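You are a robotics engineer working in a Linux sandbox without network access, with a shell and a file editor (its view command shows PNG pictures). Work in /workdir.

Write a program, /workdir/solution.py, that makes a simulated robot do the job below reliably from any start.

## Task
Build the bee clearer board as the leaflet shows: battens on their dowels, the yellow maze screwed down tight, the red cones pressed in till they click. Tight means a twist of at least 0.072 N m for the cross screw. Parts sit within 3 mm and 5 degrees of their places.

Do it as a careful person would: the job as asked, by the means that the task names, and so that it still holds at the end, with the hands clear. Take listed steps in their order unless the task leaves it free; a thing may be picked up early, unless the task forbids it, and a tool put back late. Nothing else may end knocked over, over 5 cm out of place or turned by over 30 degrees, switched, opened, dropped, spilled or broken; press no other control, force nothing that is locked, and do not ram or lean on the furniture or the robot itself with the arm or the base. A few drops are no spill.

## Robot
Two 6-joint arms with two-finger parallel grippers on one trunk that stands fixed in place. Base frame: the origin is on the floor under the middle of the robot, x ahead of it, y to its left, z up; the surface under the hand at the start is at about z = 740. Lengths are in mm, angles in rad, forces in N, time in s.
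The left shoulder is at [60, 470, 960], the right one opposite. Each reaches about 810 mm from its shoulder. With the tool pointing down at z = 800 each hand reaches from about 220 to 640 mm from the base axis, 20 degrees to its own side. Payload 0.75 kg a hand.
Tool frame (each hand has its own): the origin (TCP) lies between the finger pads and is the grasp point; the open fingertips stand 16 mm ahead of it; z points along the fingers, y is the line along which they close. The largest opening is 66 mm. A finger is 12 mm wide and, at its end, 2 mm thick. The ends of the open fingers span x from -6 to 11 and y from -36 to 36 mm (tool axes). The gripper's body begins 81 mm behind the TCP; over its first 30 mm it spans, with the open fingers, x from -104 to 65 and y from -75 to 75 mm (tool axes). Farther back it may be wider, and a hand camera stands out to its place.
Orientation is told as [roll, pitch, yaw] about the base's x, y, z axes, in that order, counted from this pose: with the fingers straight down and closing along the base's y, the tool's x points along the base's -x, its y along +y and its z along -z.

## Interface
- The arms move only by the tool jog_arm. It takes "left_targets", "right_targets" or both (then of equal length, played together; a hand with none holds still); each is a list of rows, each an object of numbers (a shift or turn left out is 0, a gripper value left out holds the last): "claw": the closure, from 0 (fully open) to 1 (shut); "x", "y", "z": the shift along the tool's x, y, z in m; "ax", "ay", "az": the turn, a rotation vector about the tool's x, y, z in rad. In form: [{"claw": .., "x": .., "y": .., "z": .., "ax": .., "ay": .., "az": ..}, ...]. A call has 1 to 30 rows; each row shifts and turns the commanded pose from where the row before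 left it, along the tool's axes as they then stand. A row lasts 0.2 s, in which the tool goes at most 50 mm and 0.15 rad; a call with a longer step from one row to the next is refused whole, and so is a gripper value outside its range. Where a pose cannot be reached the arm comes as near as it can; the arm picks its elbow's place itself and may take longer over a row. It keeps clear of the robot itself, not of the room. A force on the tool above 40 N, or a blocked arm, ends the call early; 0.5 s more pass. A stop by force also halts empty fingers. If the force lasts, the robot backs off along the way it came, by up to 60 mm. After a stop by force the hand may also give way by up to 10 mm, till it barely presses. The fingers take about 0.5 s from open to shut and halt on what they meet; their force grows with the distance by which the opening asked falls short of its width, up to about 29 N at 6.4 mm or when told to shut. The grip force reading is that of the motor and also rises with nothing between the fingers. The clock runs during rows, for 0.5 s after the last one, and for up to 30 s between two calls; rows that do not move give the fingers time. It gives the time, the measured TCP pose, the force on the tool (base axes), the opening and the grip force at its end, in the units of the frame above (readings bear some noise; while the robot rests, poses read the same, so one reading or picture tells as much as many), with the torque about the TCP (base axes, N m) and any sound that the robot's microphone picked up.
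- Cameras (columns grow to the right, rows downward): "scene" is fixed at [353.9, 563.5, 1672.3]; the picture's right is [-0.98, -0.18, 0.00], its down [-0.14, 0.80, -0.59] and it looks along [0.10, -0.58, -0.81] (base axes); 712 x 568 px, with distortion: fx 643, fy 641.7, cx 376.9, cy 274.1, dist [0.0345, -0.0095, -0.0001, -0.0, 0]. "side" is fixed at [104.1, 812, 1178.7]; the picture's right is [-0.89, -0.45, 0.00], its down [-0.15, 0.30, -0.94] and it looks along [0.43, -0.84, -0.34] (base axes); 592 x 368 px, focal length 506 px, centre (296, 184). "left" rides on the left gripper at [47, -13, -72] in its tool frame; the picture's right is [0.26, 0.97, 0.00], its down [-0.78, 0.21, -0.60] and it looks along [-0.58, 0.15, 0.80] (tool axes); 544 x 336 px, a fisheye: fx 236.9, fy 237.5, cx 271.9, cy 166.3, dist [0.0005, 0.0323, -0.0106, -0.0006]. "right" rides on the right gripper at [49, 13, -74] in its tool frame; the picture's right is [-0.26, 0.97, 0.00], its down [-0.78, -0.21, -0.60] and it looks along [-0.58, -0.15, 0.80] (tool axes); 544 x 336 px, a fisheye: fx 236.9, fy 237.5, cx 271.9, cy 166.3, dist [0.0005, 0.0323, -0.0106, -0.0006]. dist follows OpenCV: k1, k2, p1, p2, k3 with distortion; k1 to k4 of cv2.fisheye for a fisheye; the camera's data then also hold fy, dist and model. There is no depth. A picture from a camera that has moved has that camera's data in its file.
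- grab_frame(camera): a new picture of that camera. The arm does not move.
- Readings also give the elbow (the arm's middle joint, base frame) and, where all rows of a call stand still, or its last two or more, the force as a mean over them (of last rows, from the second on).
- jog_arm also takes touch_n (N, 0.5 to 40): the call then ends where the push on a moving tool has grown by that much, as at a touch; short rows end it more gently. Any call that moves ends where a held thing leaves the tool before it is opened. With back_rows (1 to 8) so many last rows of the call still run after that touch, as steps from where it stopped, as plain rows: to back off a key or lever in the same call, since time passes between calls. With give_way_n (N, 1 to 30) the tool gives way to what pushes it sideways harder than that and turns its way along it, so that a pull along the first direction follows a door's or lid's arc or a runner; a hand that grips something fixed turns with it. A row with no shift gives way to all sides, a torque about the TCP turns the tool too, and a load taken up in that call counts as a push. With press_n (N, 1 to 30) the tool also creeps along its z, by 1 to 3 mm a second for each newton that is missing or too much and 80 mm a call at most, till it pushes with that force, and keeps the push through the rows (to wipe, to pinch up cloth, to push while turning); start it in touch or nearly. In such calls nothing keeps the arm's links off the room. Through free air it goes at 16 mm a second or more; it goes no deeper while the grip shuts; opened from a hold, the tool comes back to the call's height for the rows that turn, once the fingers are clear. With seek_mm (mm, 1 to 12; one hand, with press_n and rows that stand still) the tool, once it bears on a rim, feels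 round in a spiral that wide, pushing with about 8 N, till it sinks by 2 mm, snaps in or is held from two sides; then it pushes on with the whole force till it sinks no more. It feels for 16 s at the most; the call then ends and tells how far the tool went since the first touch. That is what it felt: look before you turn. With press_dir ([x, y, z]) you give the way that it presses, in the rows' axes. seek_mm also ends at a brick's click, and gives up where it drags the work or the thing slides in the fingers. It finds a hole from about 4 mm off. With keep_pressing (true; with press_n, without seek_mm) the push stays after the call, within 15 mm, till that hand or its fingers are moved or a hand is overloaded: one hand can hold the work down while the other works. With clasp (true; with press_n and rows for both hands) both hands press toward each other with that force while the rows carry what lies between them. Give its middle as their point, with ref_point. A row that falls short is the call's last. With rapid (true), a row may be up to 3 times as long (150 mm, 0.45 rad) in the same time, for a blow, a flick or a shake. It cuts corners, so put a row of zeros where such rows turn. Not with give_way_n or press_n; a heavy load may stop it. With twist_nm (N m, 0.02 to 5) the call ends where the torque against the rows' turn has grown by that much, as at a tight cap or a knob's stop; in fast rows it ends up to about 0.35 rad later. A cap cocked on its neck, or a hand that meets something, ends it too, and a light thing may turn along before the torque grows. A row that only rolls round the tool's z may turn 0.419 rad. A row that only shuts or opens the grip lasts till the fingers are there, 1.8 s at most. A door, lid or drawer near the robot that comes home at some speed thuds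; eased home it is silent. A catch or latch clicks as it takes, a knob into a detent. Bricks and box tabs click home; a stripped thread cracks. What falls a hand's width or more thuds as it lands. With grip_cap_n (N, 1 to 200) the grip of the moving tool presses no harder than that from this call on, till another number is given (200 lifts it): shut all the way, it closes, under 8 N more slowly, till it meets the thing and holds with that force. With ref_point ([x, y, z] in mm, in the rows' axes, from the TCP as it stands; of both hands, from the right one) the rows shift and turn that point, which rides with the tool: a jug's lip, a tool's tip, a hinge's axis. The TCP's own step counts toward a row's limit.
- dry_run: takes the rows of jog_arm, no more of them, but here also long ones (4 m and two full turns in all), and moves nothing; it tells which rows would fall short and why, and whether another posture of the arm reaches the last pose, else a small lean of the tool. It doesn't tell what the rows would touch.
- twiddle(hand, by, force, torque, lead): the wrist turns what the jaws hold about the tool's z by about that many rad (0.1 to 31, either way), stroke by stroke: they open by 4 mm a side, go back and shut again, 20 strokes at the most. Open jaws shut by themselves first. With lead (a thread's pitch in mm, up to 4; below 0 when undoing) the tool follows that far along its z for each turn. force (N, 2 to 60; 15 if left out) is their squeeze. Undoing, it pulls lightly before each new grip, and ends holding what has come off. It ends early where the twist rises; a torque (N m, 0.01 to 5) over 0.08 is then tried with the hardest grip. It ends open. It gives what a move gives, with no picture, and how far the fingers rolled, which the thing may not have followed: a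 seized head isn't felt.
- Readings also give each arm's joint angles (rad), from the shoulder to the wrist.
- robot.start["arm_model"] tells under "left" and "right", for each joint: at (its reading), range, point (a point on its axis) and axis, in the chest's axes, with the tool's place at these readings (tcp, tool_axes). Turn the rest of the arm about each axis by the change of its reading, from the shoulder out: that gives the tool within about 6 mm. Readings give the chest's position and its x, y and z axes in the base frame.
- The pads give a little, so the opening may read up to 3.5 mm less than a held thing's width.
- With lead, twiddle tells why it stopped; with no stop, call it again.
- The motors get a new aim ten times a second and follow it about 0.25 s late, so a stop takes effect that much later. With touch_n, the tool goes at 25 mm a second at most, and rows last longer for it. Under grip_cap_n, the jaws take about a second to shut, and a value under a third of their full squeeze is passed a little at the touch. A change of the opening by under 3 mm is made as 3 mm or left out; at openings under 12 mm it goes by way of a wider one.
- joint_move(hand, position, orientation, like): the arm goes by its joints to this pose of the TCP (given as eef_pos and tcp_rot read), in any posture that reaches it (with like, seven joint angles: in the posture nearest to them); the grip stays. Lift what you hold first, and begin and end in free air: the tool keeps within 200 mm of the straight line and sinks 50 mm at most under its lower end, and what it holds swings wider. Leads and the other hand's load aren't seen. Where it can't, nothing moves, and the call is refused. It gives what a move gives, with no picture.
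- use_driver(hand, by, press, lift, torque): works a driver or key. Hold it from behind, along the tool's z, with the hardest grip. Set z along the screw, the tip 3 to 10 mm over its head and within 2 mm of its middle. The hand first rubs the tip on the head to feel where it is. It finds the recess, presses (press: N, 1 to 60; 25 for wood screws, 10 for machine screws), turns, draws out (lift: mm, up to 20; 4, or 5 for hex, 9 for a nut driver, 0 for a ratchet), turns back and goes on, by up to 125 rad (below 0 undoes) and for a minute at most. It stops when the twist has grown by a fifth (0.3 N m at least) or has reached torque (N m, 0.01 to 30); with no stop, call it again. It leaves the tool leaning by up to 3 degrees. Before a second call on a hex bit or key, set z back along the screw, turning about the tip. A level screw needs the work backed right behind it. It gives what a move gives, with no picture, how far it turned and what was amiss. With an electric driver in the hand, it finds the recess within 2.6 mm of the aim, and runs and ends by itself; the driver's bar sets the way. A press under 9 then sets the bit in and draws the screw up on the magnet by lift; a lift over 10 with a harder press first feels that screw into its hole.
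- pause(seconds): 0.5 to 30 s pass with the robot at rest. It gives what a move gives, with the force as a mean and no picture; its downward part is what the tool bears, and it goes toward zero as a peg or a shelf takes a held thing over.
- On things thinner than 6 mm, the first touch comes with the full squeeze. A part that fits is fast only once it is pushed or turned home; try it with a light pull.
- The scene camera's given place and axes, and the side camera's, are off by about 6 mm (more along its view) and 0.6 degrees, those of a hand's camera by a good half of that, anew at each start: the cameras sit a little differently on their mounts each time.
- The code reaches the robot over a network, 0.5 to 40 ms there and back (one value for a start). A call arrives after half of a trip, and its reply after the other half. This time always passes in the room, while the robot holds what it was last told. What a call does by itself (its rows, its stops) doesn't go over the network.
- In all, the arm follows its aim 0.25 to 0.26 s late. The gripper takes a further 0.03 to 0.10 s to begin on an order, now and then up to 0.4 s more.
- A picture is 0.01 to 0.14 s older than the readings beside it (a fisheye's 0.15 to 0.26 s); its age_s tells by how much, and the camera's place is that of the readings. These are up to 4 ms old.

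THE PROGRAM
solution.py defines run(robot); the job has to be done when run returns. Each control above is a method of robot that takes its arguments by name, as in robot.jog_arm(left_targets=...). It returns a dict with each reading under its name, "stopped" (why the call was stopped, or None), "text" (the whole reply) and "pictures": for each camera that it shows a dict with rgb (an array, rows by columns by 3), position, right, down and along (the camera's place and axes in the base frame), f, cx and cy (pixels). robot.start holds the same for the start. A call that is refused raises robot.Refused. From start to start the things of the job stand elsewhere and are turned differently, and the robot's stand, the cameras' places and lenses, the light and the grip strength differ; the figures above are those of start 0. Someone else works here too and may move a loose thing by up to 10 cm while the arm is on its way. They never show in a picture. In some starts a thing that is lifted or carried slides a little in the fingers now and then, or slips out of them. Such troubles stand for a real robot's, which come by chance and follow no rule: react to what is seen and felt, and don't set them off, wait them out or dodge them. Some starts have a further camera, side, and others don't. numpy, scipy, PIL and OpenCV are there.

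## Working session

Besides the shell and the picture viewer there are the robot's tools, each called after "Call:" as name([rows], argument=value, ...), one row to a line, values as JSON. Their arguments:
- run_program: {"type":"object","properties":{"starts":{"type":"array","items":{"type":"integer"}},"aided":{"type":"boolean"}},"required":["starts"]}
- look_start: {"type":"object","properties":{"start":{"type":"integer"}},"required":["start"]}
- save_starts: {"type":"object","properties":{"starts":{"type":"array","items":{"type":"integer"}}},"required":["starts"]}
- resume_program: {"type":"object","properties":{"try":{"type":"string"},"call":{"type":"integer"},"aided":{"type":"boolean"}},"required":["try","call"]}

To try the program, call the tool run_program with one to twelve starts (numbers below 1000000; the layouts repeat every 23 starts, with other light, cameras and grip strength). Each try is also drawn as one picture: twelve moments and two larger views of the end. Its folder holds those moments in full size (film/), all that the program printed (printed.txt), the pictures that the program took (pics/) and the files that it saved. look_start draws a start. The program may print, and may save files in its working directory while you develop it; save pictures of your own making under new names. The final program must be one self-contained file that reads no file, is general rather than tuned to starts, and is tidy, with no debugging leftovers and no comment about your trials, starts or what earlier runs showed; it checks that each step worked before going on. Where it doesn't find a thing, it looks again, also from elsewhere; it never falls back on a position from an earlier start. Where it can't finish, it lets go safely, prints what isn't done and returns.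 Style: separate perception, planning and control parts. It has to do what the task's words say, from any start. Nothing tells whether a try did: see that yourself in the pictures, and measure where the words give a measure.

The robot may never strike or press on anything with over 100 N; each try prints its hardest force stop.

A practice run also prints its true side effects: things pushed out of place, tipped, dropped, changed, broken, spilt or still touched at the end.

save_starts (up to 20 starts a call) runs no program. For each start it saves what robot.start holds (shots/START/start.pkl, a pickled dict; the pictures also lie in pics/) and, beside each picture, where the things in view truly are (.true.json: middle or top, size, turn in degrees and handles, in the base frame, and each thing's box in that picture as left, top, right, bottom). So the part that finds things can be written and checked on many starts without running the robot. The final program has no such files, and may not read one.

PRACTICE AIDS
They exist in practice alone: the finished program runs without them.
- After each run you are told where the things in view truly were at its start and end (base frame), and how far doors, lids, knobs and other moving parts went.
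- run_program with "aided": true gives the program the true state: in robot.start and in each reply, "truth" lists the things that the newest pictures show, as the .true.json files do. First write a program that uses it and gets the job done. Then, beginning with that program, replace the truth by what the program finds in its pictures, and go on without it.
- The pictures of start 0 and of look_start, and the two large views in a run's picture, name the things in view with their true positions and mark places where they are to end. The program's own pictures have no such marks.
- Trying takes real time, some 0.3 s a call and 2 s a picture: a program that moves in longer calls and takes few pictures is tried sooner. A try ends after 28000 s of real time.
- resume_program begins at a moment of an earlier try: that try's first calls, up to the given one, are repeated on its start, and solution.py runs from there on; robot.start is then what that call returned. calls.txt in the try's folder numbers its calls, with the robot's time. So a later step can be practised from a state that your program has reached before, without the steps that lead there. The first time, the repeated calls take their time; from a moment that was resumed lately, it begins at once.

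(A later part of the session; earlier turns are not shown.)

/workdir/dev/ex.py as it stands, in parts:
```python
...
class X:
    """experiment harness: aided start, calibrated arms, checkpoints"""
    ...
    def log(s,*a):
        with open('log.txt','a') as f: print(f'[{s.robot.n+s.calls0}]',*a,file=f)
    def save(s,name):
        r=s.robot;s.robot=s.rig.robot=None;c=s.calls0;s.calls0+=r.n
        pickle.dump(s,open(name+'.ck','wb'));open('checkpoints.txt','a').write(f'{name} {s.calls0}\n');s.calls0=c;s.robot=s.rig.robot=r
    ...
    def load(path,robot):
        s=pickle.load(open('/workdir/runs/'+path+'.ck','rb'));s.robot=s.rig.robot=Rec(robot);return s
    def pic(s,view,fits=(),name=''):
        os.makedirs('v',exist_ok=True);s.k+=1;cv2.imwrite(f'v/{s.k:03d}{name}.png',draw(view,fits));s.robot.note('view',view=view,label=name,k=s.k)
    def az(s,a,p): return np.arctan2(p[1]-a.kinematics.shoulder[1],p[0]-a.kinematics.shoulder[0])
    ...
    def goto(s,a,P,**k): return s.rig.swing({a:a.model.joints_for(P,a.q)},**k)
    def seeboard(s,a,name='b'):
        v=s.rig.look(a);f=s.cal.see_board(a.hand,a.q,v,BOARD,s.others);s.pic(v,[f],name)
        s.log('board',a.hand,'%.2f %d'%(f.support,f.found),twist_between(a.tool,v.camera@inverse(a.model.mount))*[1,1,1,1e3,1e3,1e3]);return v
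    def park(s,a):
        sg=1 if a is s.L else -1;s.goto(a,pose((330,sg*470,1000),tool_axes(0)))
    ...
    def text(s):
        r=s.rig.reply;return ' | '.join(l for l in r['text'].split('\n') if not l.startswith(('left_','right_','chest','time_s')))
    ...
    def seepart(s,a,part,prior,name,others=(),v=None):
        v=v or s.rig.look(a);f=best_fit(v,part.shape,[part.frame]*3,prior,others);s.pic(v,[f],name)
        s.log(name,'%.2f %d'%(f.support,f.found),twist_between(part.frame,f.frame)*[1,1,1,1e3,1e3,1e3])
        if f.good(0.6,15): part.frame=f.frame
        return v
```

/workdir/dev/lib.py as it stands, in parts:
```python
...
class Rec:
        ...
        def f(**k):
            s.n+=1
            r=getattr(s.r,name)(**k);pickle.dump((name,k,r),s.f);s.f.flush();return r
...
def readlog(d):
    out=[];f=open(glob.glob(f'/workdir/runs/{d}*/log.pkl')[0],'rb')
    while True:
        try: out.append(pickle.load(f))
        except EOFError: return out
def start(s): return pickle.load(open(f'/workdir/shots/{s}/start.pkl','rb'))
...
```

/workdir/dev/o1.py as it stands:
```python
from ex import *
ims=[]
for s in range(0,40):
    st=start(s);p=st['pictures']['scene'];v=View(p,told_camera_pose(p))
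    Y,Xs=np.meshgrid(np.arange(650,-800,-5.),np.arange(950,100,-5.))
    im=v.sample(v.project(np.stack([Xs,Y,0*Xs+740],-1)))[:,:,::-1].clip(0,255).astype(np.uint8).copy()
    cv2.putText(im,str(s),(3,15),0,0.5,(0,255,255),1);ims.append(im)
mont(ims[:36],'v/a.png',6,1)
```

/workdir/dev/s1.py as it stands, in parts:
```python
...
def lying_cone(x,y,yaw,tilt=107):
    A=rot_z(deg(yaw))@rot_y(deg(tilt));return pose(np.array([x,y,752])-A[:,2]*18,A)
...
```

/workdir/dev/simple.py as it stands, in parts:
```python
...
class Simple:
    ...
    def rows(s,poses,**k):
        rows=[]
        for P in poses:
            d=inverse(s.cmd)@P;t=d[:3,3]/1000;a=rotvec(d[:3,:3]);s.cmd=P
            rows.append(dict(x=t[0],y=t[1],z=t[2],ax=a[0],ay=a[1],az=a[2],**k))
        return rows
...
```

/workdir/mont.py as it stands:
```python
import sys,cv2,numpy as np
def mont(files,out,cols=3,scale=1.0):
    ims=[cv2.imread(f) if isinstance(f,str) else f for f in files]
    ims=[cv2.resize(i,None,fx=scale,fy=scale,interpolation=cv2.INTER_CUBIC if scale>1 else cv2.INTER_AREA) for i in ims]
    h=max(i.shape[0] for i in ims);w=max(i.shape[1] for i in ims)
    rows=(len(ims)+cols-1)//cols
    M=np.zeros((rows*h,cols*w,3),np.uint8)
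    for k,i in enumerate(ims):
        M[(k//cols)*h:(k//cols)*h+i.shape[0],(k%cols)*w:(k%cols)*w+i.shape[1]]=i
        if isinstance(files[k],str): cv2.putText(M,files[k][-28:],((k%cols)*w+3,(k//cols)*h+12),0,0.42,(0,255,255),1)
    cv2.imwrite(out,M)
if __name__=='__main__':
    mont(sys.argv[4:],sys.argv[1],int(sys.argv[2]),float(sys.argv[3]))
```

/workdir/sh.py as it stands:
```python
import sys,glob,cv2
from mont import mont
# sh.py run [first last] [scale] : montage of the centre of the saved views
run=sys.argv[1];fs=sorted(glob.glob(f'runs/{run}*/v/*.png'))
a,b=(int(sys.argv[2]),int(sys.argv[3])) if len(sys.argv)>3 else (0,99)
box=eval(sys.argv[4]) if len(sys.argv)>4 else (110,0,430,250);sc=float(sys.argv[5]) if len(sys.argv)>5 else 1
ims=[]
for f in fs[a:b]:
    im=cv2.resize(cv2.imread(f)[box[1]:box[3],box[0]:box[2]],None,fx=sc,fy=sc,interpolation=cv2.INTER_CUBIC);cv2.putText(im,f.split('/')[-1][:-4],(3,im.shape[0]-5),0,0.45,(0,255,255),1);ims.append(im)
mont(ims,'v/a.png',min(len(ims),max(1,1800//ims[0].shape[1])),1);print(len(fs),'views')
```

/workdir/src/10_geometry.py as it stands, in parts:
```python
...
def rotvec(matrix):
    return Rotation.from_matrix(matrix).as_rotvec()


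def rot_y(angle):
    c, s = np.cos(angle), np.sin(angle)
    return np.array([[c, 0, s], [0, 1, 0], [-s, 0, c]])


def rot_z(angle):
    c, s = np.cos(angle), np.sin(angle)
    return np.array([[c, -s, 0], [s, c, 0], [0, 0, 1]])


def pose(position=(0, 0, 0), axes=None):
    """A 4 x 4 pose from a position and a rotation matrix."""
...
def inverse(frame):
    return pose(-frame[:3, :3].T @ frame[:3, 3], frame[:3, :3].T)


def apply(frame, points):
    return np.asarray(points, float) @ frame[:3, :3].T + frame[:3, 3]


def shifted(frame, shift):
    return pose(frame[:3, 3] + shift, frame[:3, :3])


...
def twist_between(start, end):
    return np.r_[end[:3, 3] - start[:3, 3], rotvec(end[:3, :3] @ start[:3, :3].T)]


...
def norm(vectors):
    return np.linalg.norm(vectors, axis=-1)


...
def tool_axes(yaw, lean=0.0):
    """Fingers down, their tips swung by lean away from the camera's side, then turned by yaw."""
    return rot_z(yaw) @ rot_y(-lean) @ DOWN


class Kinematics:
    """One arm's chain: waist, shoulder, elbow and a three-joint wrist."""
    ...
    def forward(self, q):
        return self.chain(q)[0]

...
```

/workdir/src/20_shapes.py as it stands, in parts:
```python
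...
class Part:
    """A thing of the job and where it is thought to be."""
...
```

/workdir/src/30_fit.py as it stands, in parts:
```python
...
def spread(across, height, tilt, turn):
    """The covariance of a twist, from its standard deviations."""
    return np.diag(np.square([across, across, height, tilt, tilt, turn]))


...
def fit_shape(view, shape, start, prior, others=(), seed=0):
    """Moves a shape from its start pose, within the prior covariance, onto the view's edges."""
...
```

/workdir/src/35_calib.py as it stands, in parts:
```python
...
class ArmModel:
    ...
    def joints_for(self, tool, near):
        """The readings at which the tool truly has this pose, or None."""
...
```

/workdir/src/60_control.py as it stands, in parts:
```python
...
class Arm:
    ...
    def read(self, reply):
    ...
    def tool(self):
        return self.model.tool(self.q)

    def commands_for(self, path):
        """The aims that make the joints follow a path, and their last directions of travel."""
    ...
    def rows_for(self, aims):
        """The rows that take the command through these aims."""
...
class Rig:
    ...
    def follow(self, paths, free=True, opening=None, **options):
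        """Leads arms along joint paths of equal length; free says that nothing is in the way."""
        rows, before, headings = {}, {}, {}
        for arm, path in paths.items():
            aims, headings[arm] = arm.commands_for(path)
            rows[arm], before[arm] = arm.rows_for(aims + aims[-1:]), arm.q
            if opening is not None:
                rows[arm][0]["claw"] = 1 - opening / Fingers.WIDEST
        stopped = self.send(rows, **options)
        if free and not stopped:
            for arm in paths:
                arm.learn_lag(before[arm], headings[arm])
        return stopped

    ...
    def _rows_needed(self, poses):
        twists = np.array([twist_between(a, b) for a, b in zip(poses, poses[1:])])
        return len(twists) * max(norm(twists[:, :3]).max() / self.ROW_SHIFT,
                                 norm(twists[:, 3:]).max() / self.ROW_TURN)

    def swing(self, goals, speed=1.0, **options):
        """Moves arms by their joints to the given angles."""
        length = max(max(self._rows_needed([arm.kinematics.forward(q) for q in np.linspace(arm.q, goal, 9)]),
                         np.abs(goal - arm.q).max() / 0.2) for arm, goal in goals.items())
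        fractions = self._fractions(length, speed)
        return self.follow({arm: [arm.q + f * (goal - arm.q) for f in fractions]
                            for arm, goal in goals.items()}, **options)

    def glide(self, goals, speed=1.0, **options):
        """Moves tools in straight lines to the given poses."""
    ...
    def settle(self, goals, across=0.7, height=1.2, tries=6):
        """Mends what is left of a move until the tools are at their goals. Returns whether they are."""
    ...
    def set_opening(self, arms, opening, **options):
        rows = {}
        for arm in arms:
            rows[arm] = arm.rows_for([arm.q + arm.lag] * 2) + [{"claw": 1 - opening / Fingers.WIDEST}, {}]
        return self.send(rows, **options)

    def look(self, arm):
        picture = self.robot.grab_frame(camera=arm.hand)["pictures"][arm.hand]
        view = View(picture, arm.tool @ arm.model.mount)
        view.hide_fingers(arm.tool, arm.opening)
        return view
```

View /workdir/v/a.png

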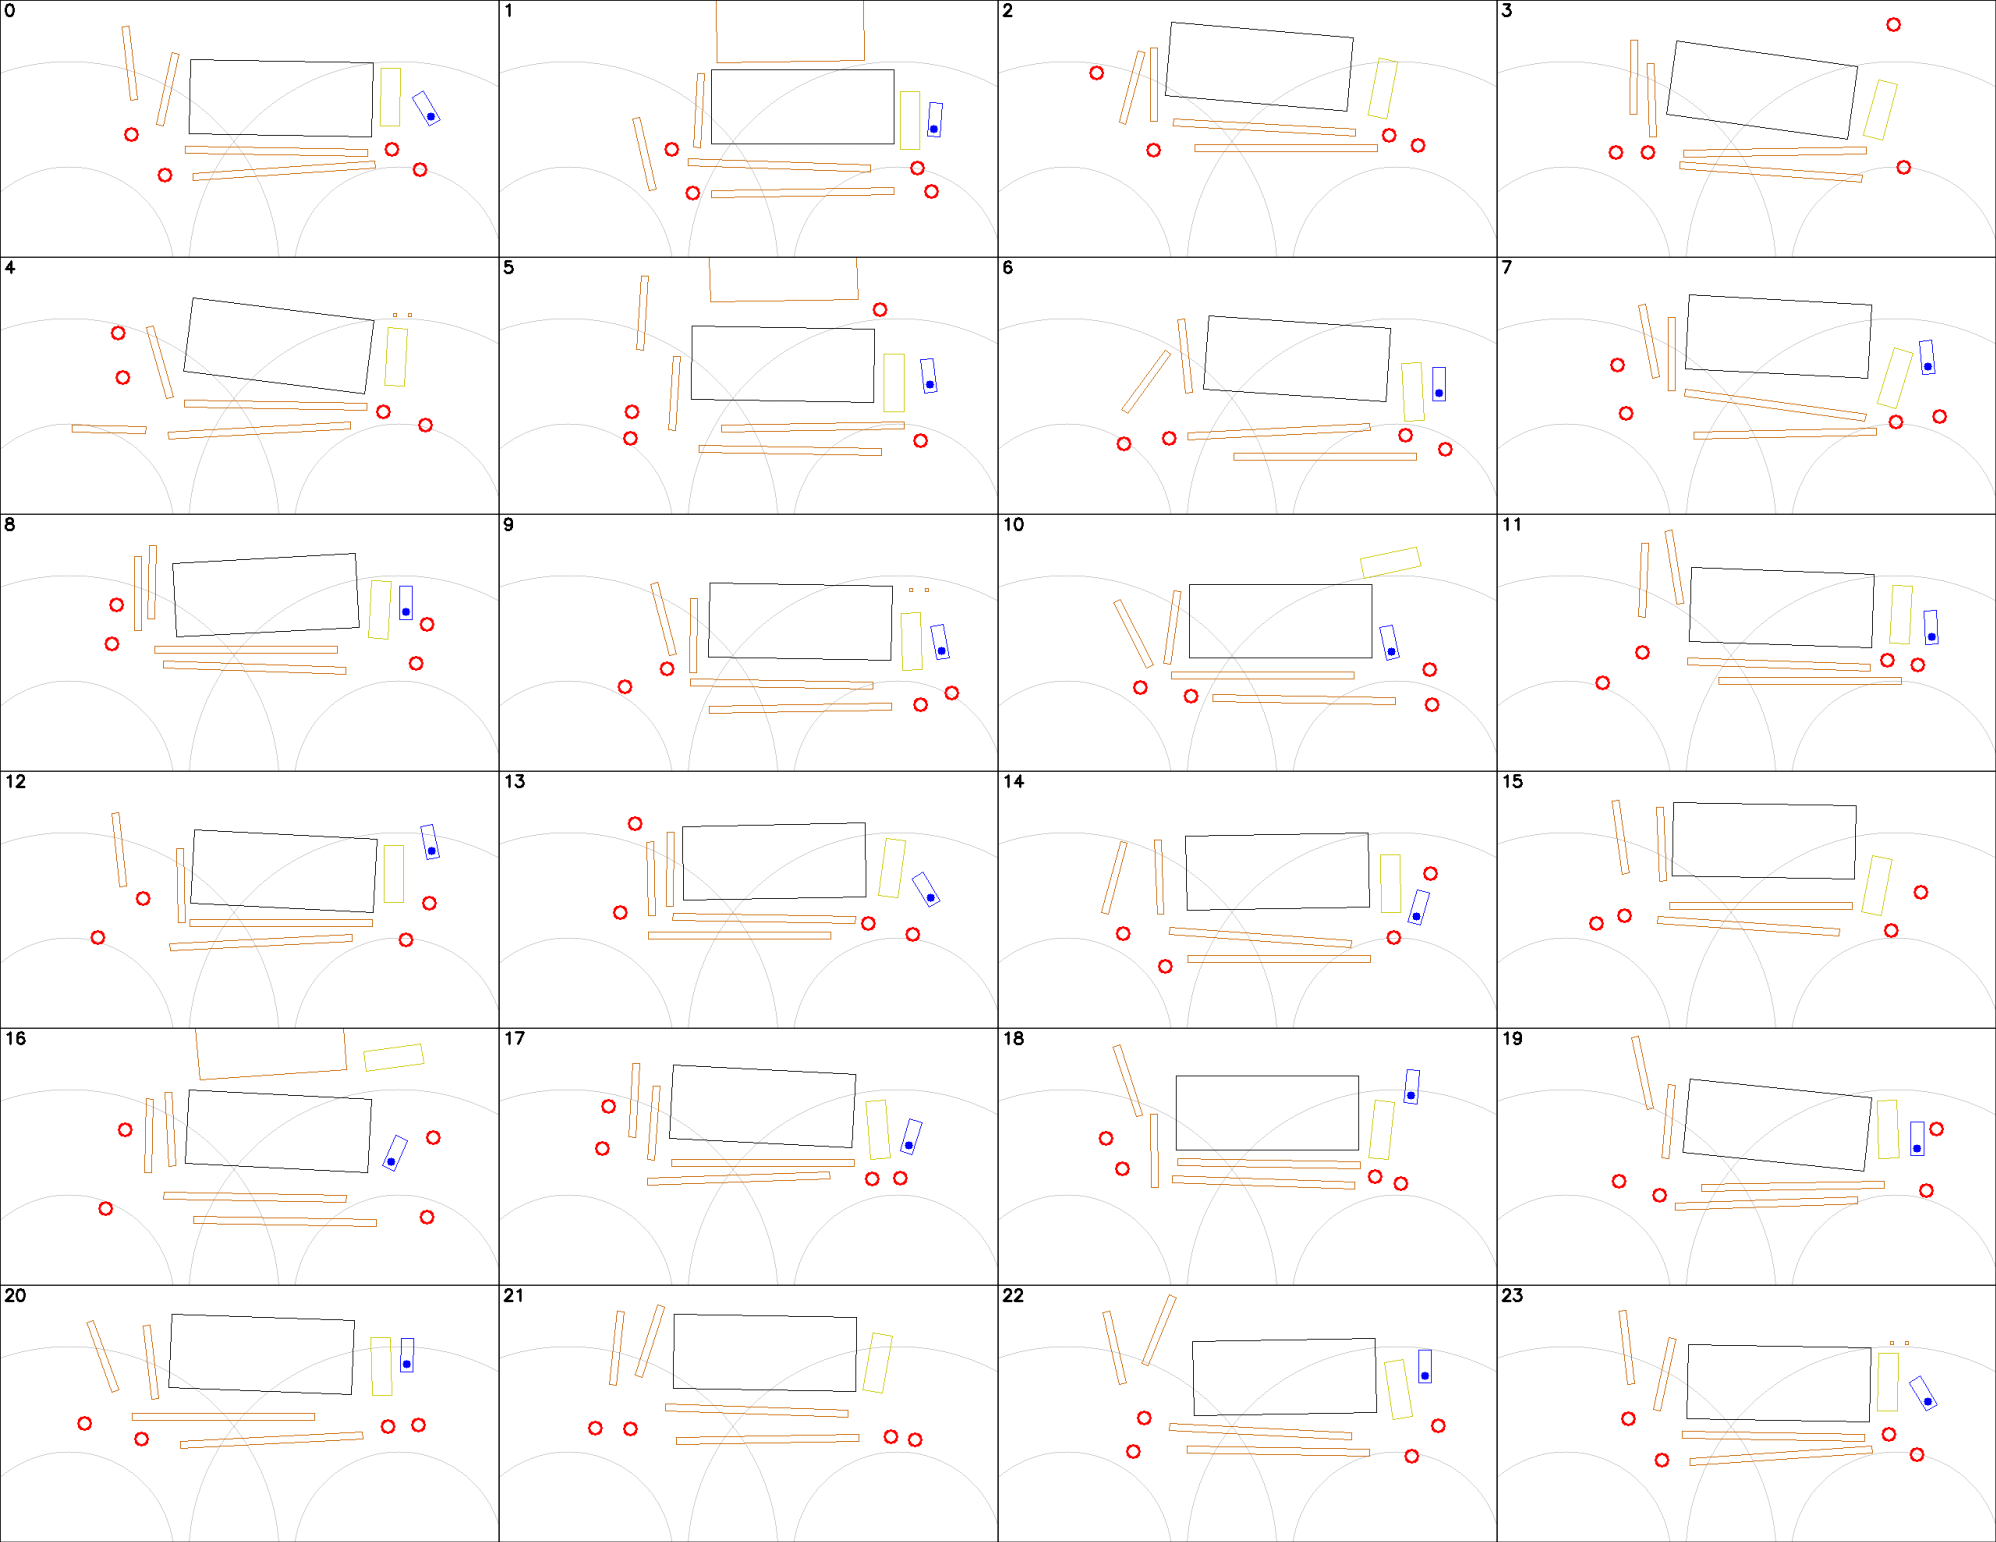

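```bash
cd /workdir; python dev/o1.py
```

```text
(no output)
```

View /workdir/v/a.png

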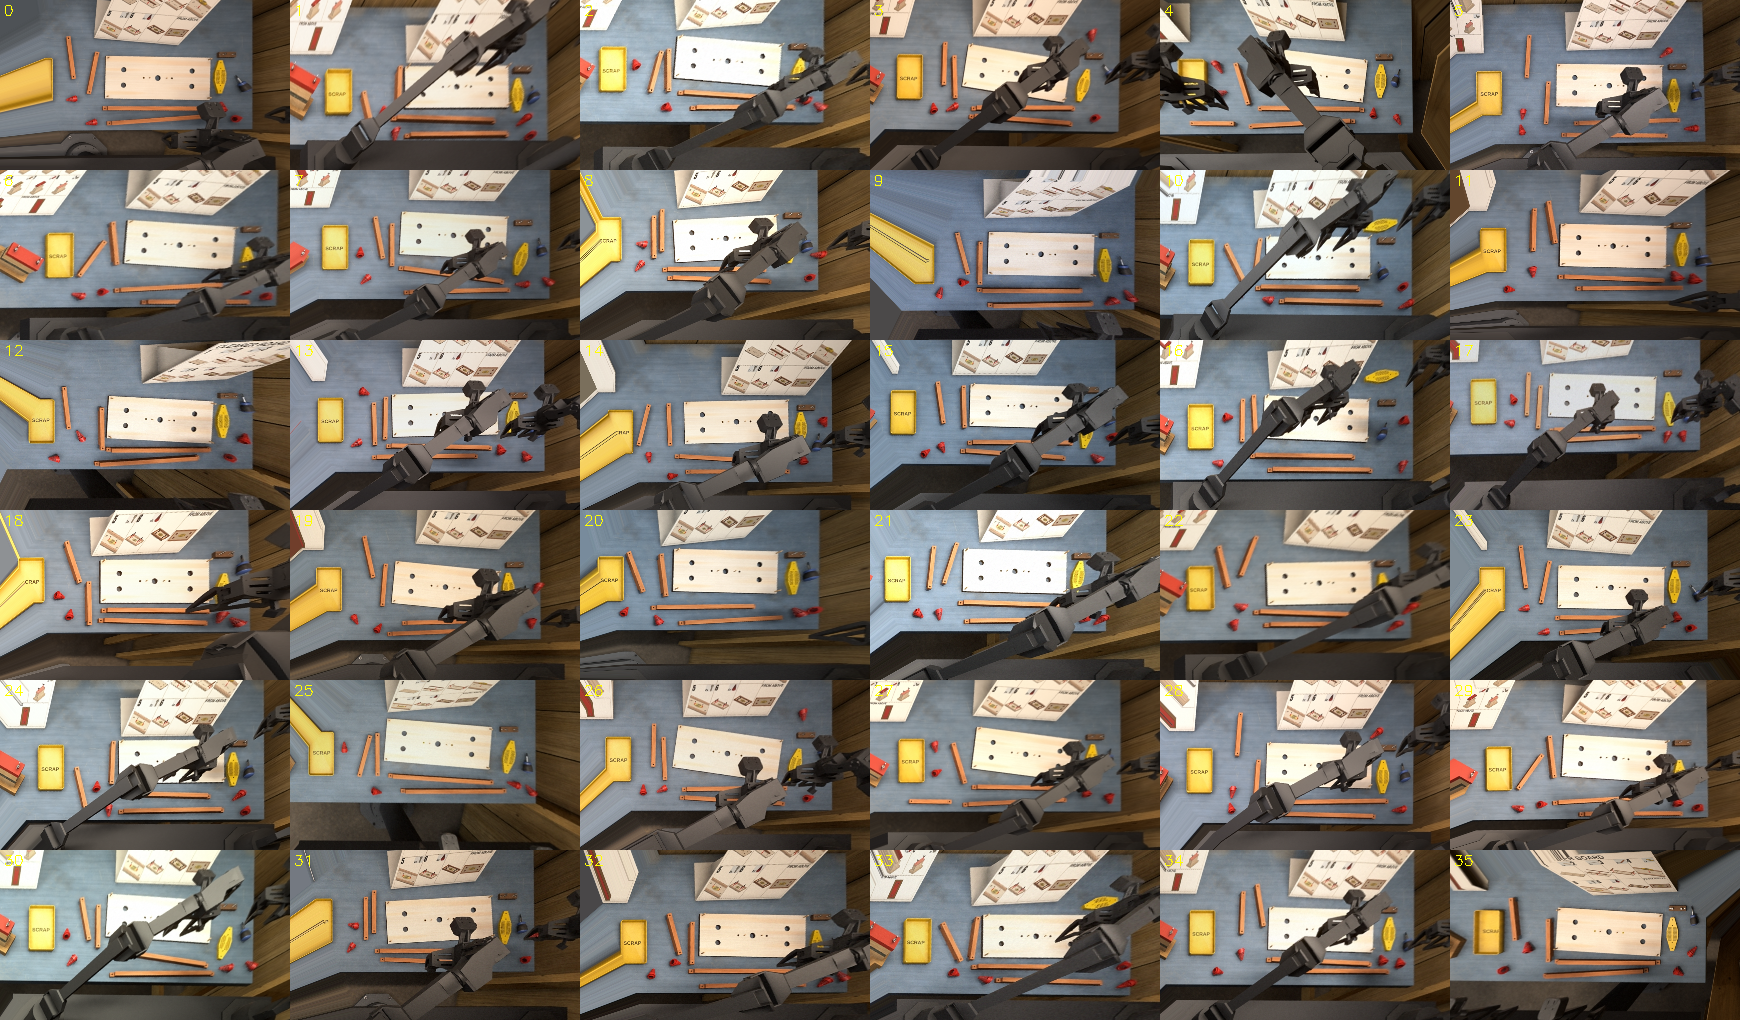

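```bash
cd /workdir
python - <<'E'
import re
s=open('src/60_control.py').read()
s=s.replace('''        length = max(max(self._rows_needed([arm.kinematics.forward(q) for q in np.linspace(arm.q, goal, 9)]),
                         np.abs(goal - arm.q).max() / 0.2) for arm, goal in goals.items())
''','''        length = max(max(self._rows_needed([arm.kinematics.forward(q) for q in np.linspace(arm.q, goal, 9)]),
                         np.abs(goal - arm.q).max() / 0.2) for arm, goal in goals.items())
''')
s=s.replace('''        rows, before, headings = {}, {}, {}
        for arm, path in paths.items():
            aims, headings[arm] = arm.commands_for(path)
            rows[arm], before[arm] = arm.rows_for(aims + aims[-1:]), arm.q
''','''        rows, before, headings, aims = {}, {}, {}, {}
        for arm, path in paths.items():
            aims[arm], headings[arm] = arm.commands_for(path)
        lead_in = int(np.ceil(max(
            self._rows_needed([arm.kinematics.forward(q) for q in (arm.aim, own[0])]) / 1.2
            for arm, own in aims.items())))
        for arm, own in aims.items():
            own = list(np.linspace(arm.aim, own[0], lead_in + 1)[1:-1]) + own + own[-1:]
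            rows[arm], before[arm] = arm.rows_for(own), arm.q
''')
open('src/60_control.py','w').write(s)
E
cat > solution.py <<'E'
import sys;sys.path.insert(0,'/workdir/dev')
from ex import *
from s1 import lying_cone
def run(robot):
    x=X.load('009_start0/maze',robot);rig=x.rig;a=x.L
    x.log('start',a.tool[:3,3],x.R.tool[:3,3],x.board.frame[:3,3])
    rig.set_opening([x.R],66);rig.glide({x.R:shifted(x.R.tool,(0,0,80))});x.park(x.R)
    rig.set_opening([a],50)
    c=np.array([451,293,752.]);x.goto(a,pose(c+(0,0,90),tool_axes(x.az(a,c))))
    v=rig.look(a)
    fs=[fit_shape(v,CONE,lying_cone(*c[:2],k),spread(4,1.5,0.03,0.25)) for k in range(0,360,30)];f=max(fs,key=lambda f:f.found*f.support)
    x.pic(v,[f],'cone');cone=Part(CONE,f.frame);x.log('cone',f.support,f.frame[:3,3],f.frame[:3,2])
    def G(lean,flip=0):
        ax=cone.frame[:3,2];A=tool_axes(np.arctan2(-ax[1],-ax[0])+flip,deg(lean));return pose(apply(cone.frame,(0,0,10.5))-A@(2.7,0,10),A)
    def back(P,d): return P@pose((0,0,-d))
    def pick(lean,flip):
        q=a.model.joints_for(back(G(lean,flip),45),a.q);x.log('q',q)
        x.goto(a,shifted(back(G(lean,flip),45),(0,0,30)));rig.glide({a:back(G(lean,flip),30)})
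        x.seepart(a,cone,spread(1.5,1,0.03,0.05),'pre')
        rig.glide({a:back(G(lean,flip),6)});rig.glide({a:G(lean,flip)});x.log('settle',rig.settle({a:G(lean,flip)},1.0,1.0))
        rig.set_opening([a],0,grip_cap_n=15);x.log('grip',a.opening,rig.reply['left_gripper_force'],x.text())
        held=inverse(a.tool)@cone.frame;rig.glide({a:shifted(a.tool,(0,0,60))});cone.frame=a.tool@held
        x.seepart(a,cone,spread(1.5,1.5,0.05,0.05),'held');x.log(a.opening);return inverse(a.tool)@cone.frame
    flip=0 if a.model.joints_for(G(0),a.q) is not None else np.pi
    held=pick(0,flip)
    B=x.board.frame;spot=apply(B,(120,-10,17.3));az=x.az(a,spot)
    def lay(az): return pose(spot,rot_z(az+np.pi)@rot_y(deg(106.5)))
    def with_spin(target,held,like):
        # spin about the cone's own axis is free
        o=[target@pose(axes=rot_z(s))@inverse(held) for s in np.arange(0,6.283,0.005)];return min(o,key=lambda P:norm(rotvec(P[:3,:3]@like.T)))
    P=with_spin(lay(az+0.3),held,tool_axes(az+0.3+flip));x.log('lay',P[:3,3],P[:3,2])
    x.goto(a,shifted(P,(0,0,60)));x.seeboard(a);rig.glide({a:shifted(P,(0,0,6))});rig.glide({a:P},free=False);x.log(twist_between(P,a.tool))
    cone.frame=a.tool@held;rig.set_opening([a],50);rig.glide({a:shifted(a.tool,(0,0,50))});x.seepart(a,cone,spread(4,1,0.03,0.2),'laid')
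    x.save('laid')
    held=pick(50,0)
    x.save('leaned')
    spot=apply(B,(120,-10,6.2))
    for d in (150,-150,120,-120,90,-90):
        A=tool_axes(az+deg(d),deg(-40));ax=A@held[:3,2];rho=np.arccos(ax[2]);P=pose(spot+(0,0,12.4*np.sin(rho)+0.5)-A@held[:3,3],A);q=a.model.joints_for(P,a.q);x.log(d,np.degrees(rho),q)
        if q is not None: break
    rig.glide({a:shifted(a.tool,(0,0,50))});x.goto(a,shifted(P,(0,0,80)));cone.frame=a.tool@held;x.seepart(a,cone,spread(1.5,1.5,0.05,0.05),'turned')
    rig.glide({a:shifted(P,(0,0,6))});rig.glide({a:P},free=False);x.log(twist_between(P,a.tool),a.force)
    rig.set_opening([a],50);x.log(x.text());cone.frame=pose(spot);x.seepart(a,cone,spread(4,1,0.03,0.01),'stood');rig.glide({a:back(a.tool,50)});x.seepart(a,cone,spread(4,1,0.03,0.01),'stood')
    x.cone=cone;x.save('stood')
E
```

```text
(no output)
```

Call:
resume_program(try="009_start0", call=147, aided=true)

```text
start 0: the program crashed; ended at 242 s after 14 calls; force stops 0; side effects: clearer cone is still touched; picture: runs/018_start0/film.png
truly, at the start (base frame, mm): clearer board middle [553.0, -135.0, 753.0], turned -91.0 degrees; long batten middle [347.0, -143.0, 749.0], turned -86.0 degrees; short batten middle [579.0, 189.0, 749.0], turned -12.0 degrees; long batten middle [403.0, -122.0, 749.0], turned -91.0 degrees; short batten middle [654.0, 297.0, 749.0], turned -173.0 degrees; escape maze middle [557.0, -446.0, 745.0], turned -1.0 degrees; escape cone middle [334.0, 197.0, 752.0], turned 156.0 degrees; escape cone middle [451.0, 293.0, 752.0], turned 133.0 degrees; escape cone middle [408.0, -451.0, 752.0], turned -42.0 degrees; escape cone middle [350.0, -530.0, 752.0], turned -74.0 degrees; stubby screwdriver middle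 [524.0, -548.0, 756.0], turned 31.0 degrees
truly, at the end (base frame, mm): clearer board middle [465.0, -134.0, 753.0], turned -91.0 degrees; long batten middle [327.0, -143.0, 749.0], turned -91.0 degrees; short batten middle [579.0, 189.0, 749.0], turned -12.0 degrees; long batten middle [347.0, -121.0, 749.0], turned -91.0 degrees; short batten middle [654.0, 297.0, 749.0], turned -173.0 degrees; escape maze middle [465.0, -133.0, 754.0], turned 89.0 degrees; escape cone middle [334.0, 197.0, 752.0], turned 156.0 degrees; escape cone middle [448.0, 295.0, 810.0], turned 139.0 degrees; escape cone middle [408.0, -451.0, 752.0], turned -42.0 degrees; escape cone middle [350.0, -530.0, 752.0], turned -74.0 degrees; scrap tray middle [545.0, 450.0, 751.0], turned -90.0 degrees; stubby screwdriver middle [524.0, -548.0, 756.0], turned 31.0 degrees
Traceback (most recent call last):
  File "solution.py", line 32, in run
    x.goto(a,shifted(P,(0,0,60)));x.seeboard(a);rig.glide({a:shifted(P,(0,0,6))});rig.glide({a:P},free=False);x.log(twist_between(P,a.tool))
    ~~~~~~^^^^^^^^^^^^^^^^^^^^^^^
  File "/workdir/dev/ex.py", line 27, in goto
    def goto(s,a,P,**k): return s.rig.swing({a:a.model.joints_for(P,a.q)},**k)
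                                ~~~~~~~~~~~^^^^^^^^^^^^^^^^^^^^^^^^^^^^^^^^^^^
  File "/workdir/src/60_control.py", line 151, in swing
    length = max(max(self._rows_needed([arm.kinematics.forward(q) for q in np.linspace(arm.q, goal, 9)]),
  File "/workdir/src/60_control.py", line 151, in <genexpr>
    length = max(max(self._rows_needed([arm.kinematics.forward(q) for q in np.linspace(arm.q, goal, 9)]),
                                                                           ~~~~~~~~~~~^^^^^^^^^^^^^^^^
TypeError: unsupported operand type(s) for -: 'NoneType' and 'float'
```

```bash
cd /workdir; cat runs/018*/log.txt runs/018*/checkpoints.txt; python sh.py 018 0 20 "(120,0,420,230)" 1
```

```text
[147] start [326.24 471.11 999.68] [ 463.88 -132.82  807.56] [ 464.19 -135.12  749.  ]
[153] cone 0.9784072794607857 [456.48 273.34 755.24] [-0.12  0.95 -0.3 ]
[153] q [-0.44  0.52  1.7  -0.    0.94  0.99]
[156] pre 0.99 72 [-0.82  0.19  0.38 41.55  6.18  6.65]
[158] settle True
[159] grip 33.1 14.5 left joints allow a turn about the tool's z of: [2.094, -4.014]
[161] held 0.94 70 [ 0.06 -0.01  1.11 -5.79 -0.8  -0.25]
[161] 33.1
[161] lay [471.78 -12.08 772.54] [ 0.01 -0.01 -1.  ]
3 viewscat: 'runs/018*/checkpoints.txt': No such file or directory
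```

```bash
cd /workdir; python - <<'E'
import sys;sys.path.insert(0,'dev')
from lib import *
st=start(0);k=Kinematics(st['arm_model']['left'],np.array(st['chest position']));print(k.low,k.high)
k=Kinematics(st['arm_model']['right'],np.array(st['chest position']));print(k.low,k.high)
L=readlog('018');print([ (n,r['text'][-200:]) for n,k,r in L if r and n=='jog_arm'][-1])
E
grep -n "screw" -i runs/01[0-5]*/solution.py 2>/dev/null | head -5; ls runs/012_start0 runs/014_start0; cat runs/012_start0/*.py | head -60
```

```text
[-3.05 -1.82  0.03 -3.05 -1.83 -3.05] [3.05 1.22 3.11 3.05 2.2  3.05]
[-3.05 -1.82  0.03 -3.05 -1.83 -3.05] [3.05 1.22 3.11 3.05 2.2  3.05]
('jog_arm', "]\nright_elbow: [27.8, -468.9, 1264.0]\nleft joints allow a turn about the tool's z of: [1.92, -4.014]\nchest position: [-0.0, -0.0, 960.0]\nchest axes: [[1.0, 0.0, 0.0], [0.0, 1.0, 0.0], [0.0, 0.0, 1.0]]")
runs/010_start0/solution.py:8:        s=apply(block.frame,BLOCK.SCREWS[1]);A=tool_axes(x.az(a,s),deg(12))
runs/010_start0/solution.py:12:    rig.glide({a:G()});x.log(rig.settle({a:G()}),twist_between(a.tool,G()));x.pic(rig.look(a),(),'atscrew')
runs/010_start0/solution.py:14:    grip=inverse(a.tool)@pose(apply(block.frame,BLOCK.SCREWS[1]));x.log(grip[:3,3])
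runs/012_start0/solution.py:7:    A=tool_axes(yaw,deg(12));screw=Part(SCREW,None)
runs/012_start0/solution.py:13:        rig.glide({a:goal((0,0,6))});rig.glide({a:goal((0,-22,6))});screw.frame=a.tool@grip
runs/012_start0:
calls.txt
checkpoints.txt
film
film.png
in.ck
log.pkl
log.txt
pics
printed.txt
solution.py
v

runs/014_start0:
calls.txt
checkpoints.txt
film
film.png
log.pkl
log.txt
pics
printed.txt
seven.ck
solution.py
tight.ck
v
import sys;sys.path.insert(0,'/workdir/dev')
from ex import *
def run(robot):
    x=X.load('010_start0/hover',robot);rig=x.rig;a=x.R;grip=x.grip
    yaw=x.az(a,apply(x.board.frame,(-70,0,0)));maze=x.maze
    if maze.frame[:3,0]@x.board.frame[:3,0]<0: maze.frame=maze.frame@pose(axes=rot_z(np.pi))
    A=tool_axes(yaw,deg(12));screw=Part(SCREW,None)
    def tip(): return apply(a.tool@grip,(0,0,-16))
    def hole(): return apply(maze.frame,(-70,0,10))
    def goal(d): return pose(hole()+d-A@apply(grip,(0,0,-16)),A)
    def measure():
        nonlocal grip
        rig.glide({a:goal((0,0,6))});rig.glide({a:goal((0,-22,6))});screw.frame=a.tool@grip
        x.others=[maze];x.cal.board_may_have_moved(0.5,0.002);v=x.seeboard(a);v.camera=a.tool@a.model.mount;screw.frame=a.tool@grip
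        x.seepart(a,screw,np.diag(np.square([.7,.7,.3,.04,.04,.001])),'screw',v=v);grip=inverse(a.tool)@screw.frame;x.log('tip',apply(grip,(0,0,-16)),grip[:3,2])
        x.seepart(a,maze,spread(1,1,0.004,0.01),'maze',[screw],v=v)
    measure();done=0
    for trial in range(12):
        J=a.kinematics.jacobian(a.q)[:,1];v=J[:3]+np.cross(J[3:],tip()-a.tool[:3,3]);rate=-v[2];v=v/v[2]
        rig.glide({a:goal(v*2.5)})
        for k in range(10):
            e=tip()-hole();h=e[2];miss=e-v*h
            if norm(miss)<0.4 and 1.0<h<4.5: break
            rig.swing({a:a.correction(goal(v*np.clip(h,1.5,4)))})
        q0=a.q;rig.swing({a:a.q+np.eye(6)[1]*(h+3)/rate},free=False);e=tip()-hole()
        x.log('settle',k,miss.round(1),'h %.1f'%h,'peck',e.round(1),a.force,((a.q-q0)*1e3).round())
        if e[2]<-1.8:
            done+=1;x.pic(rig.look(a),(),'in')
            if done==6 or trial>9: break
        rig.glide({a:shifted(a.tool,(0,0,5))})
        if trial%4==3: measure()
    for d in (-6,-9): rig.glide({a:goal((0,0,d))},free=False);x.log('down',tip()-hole(),a.force)
    x.pic(rig.look(a),(),'in');x.grip=grip;x.save('in')
```

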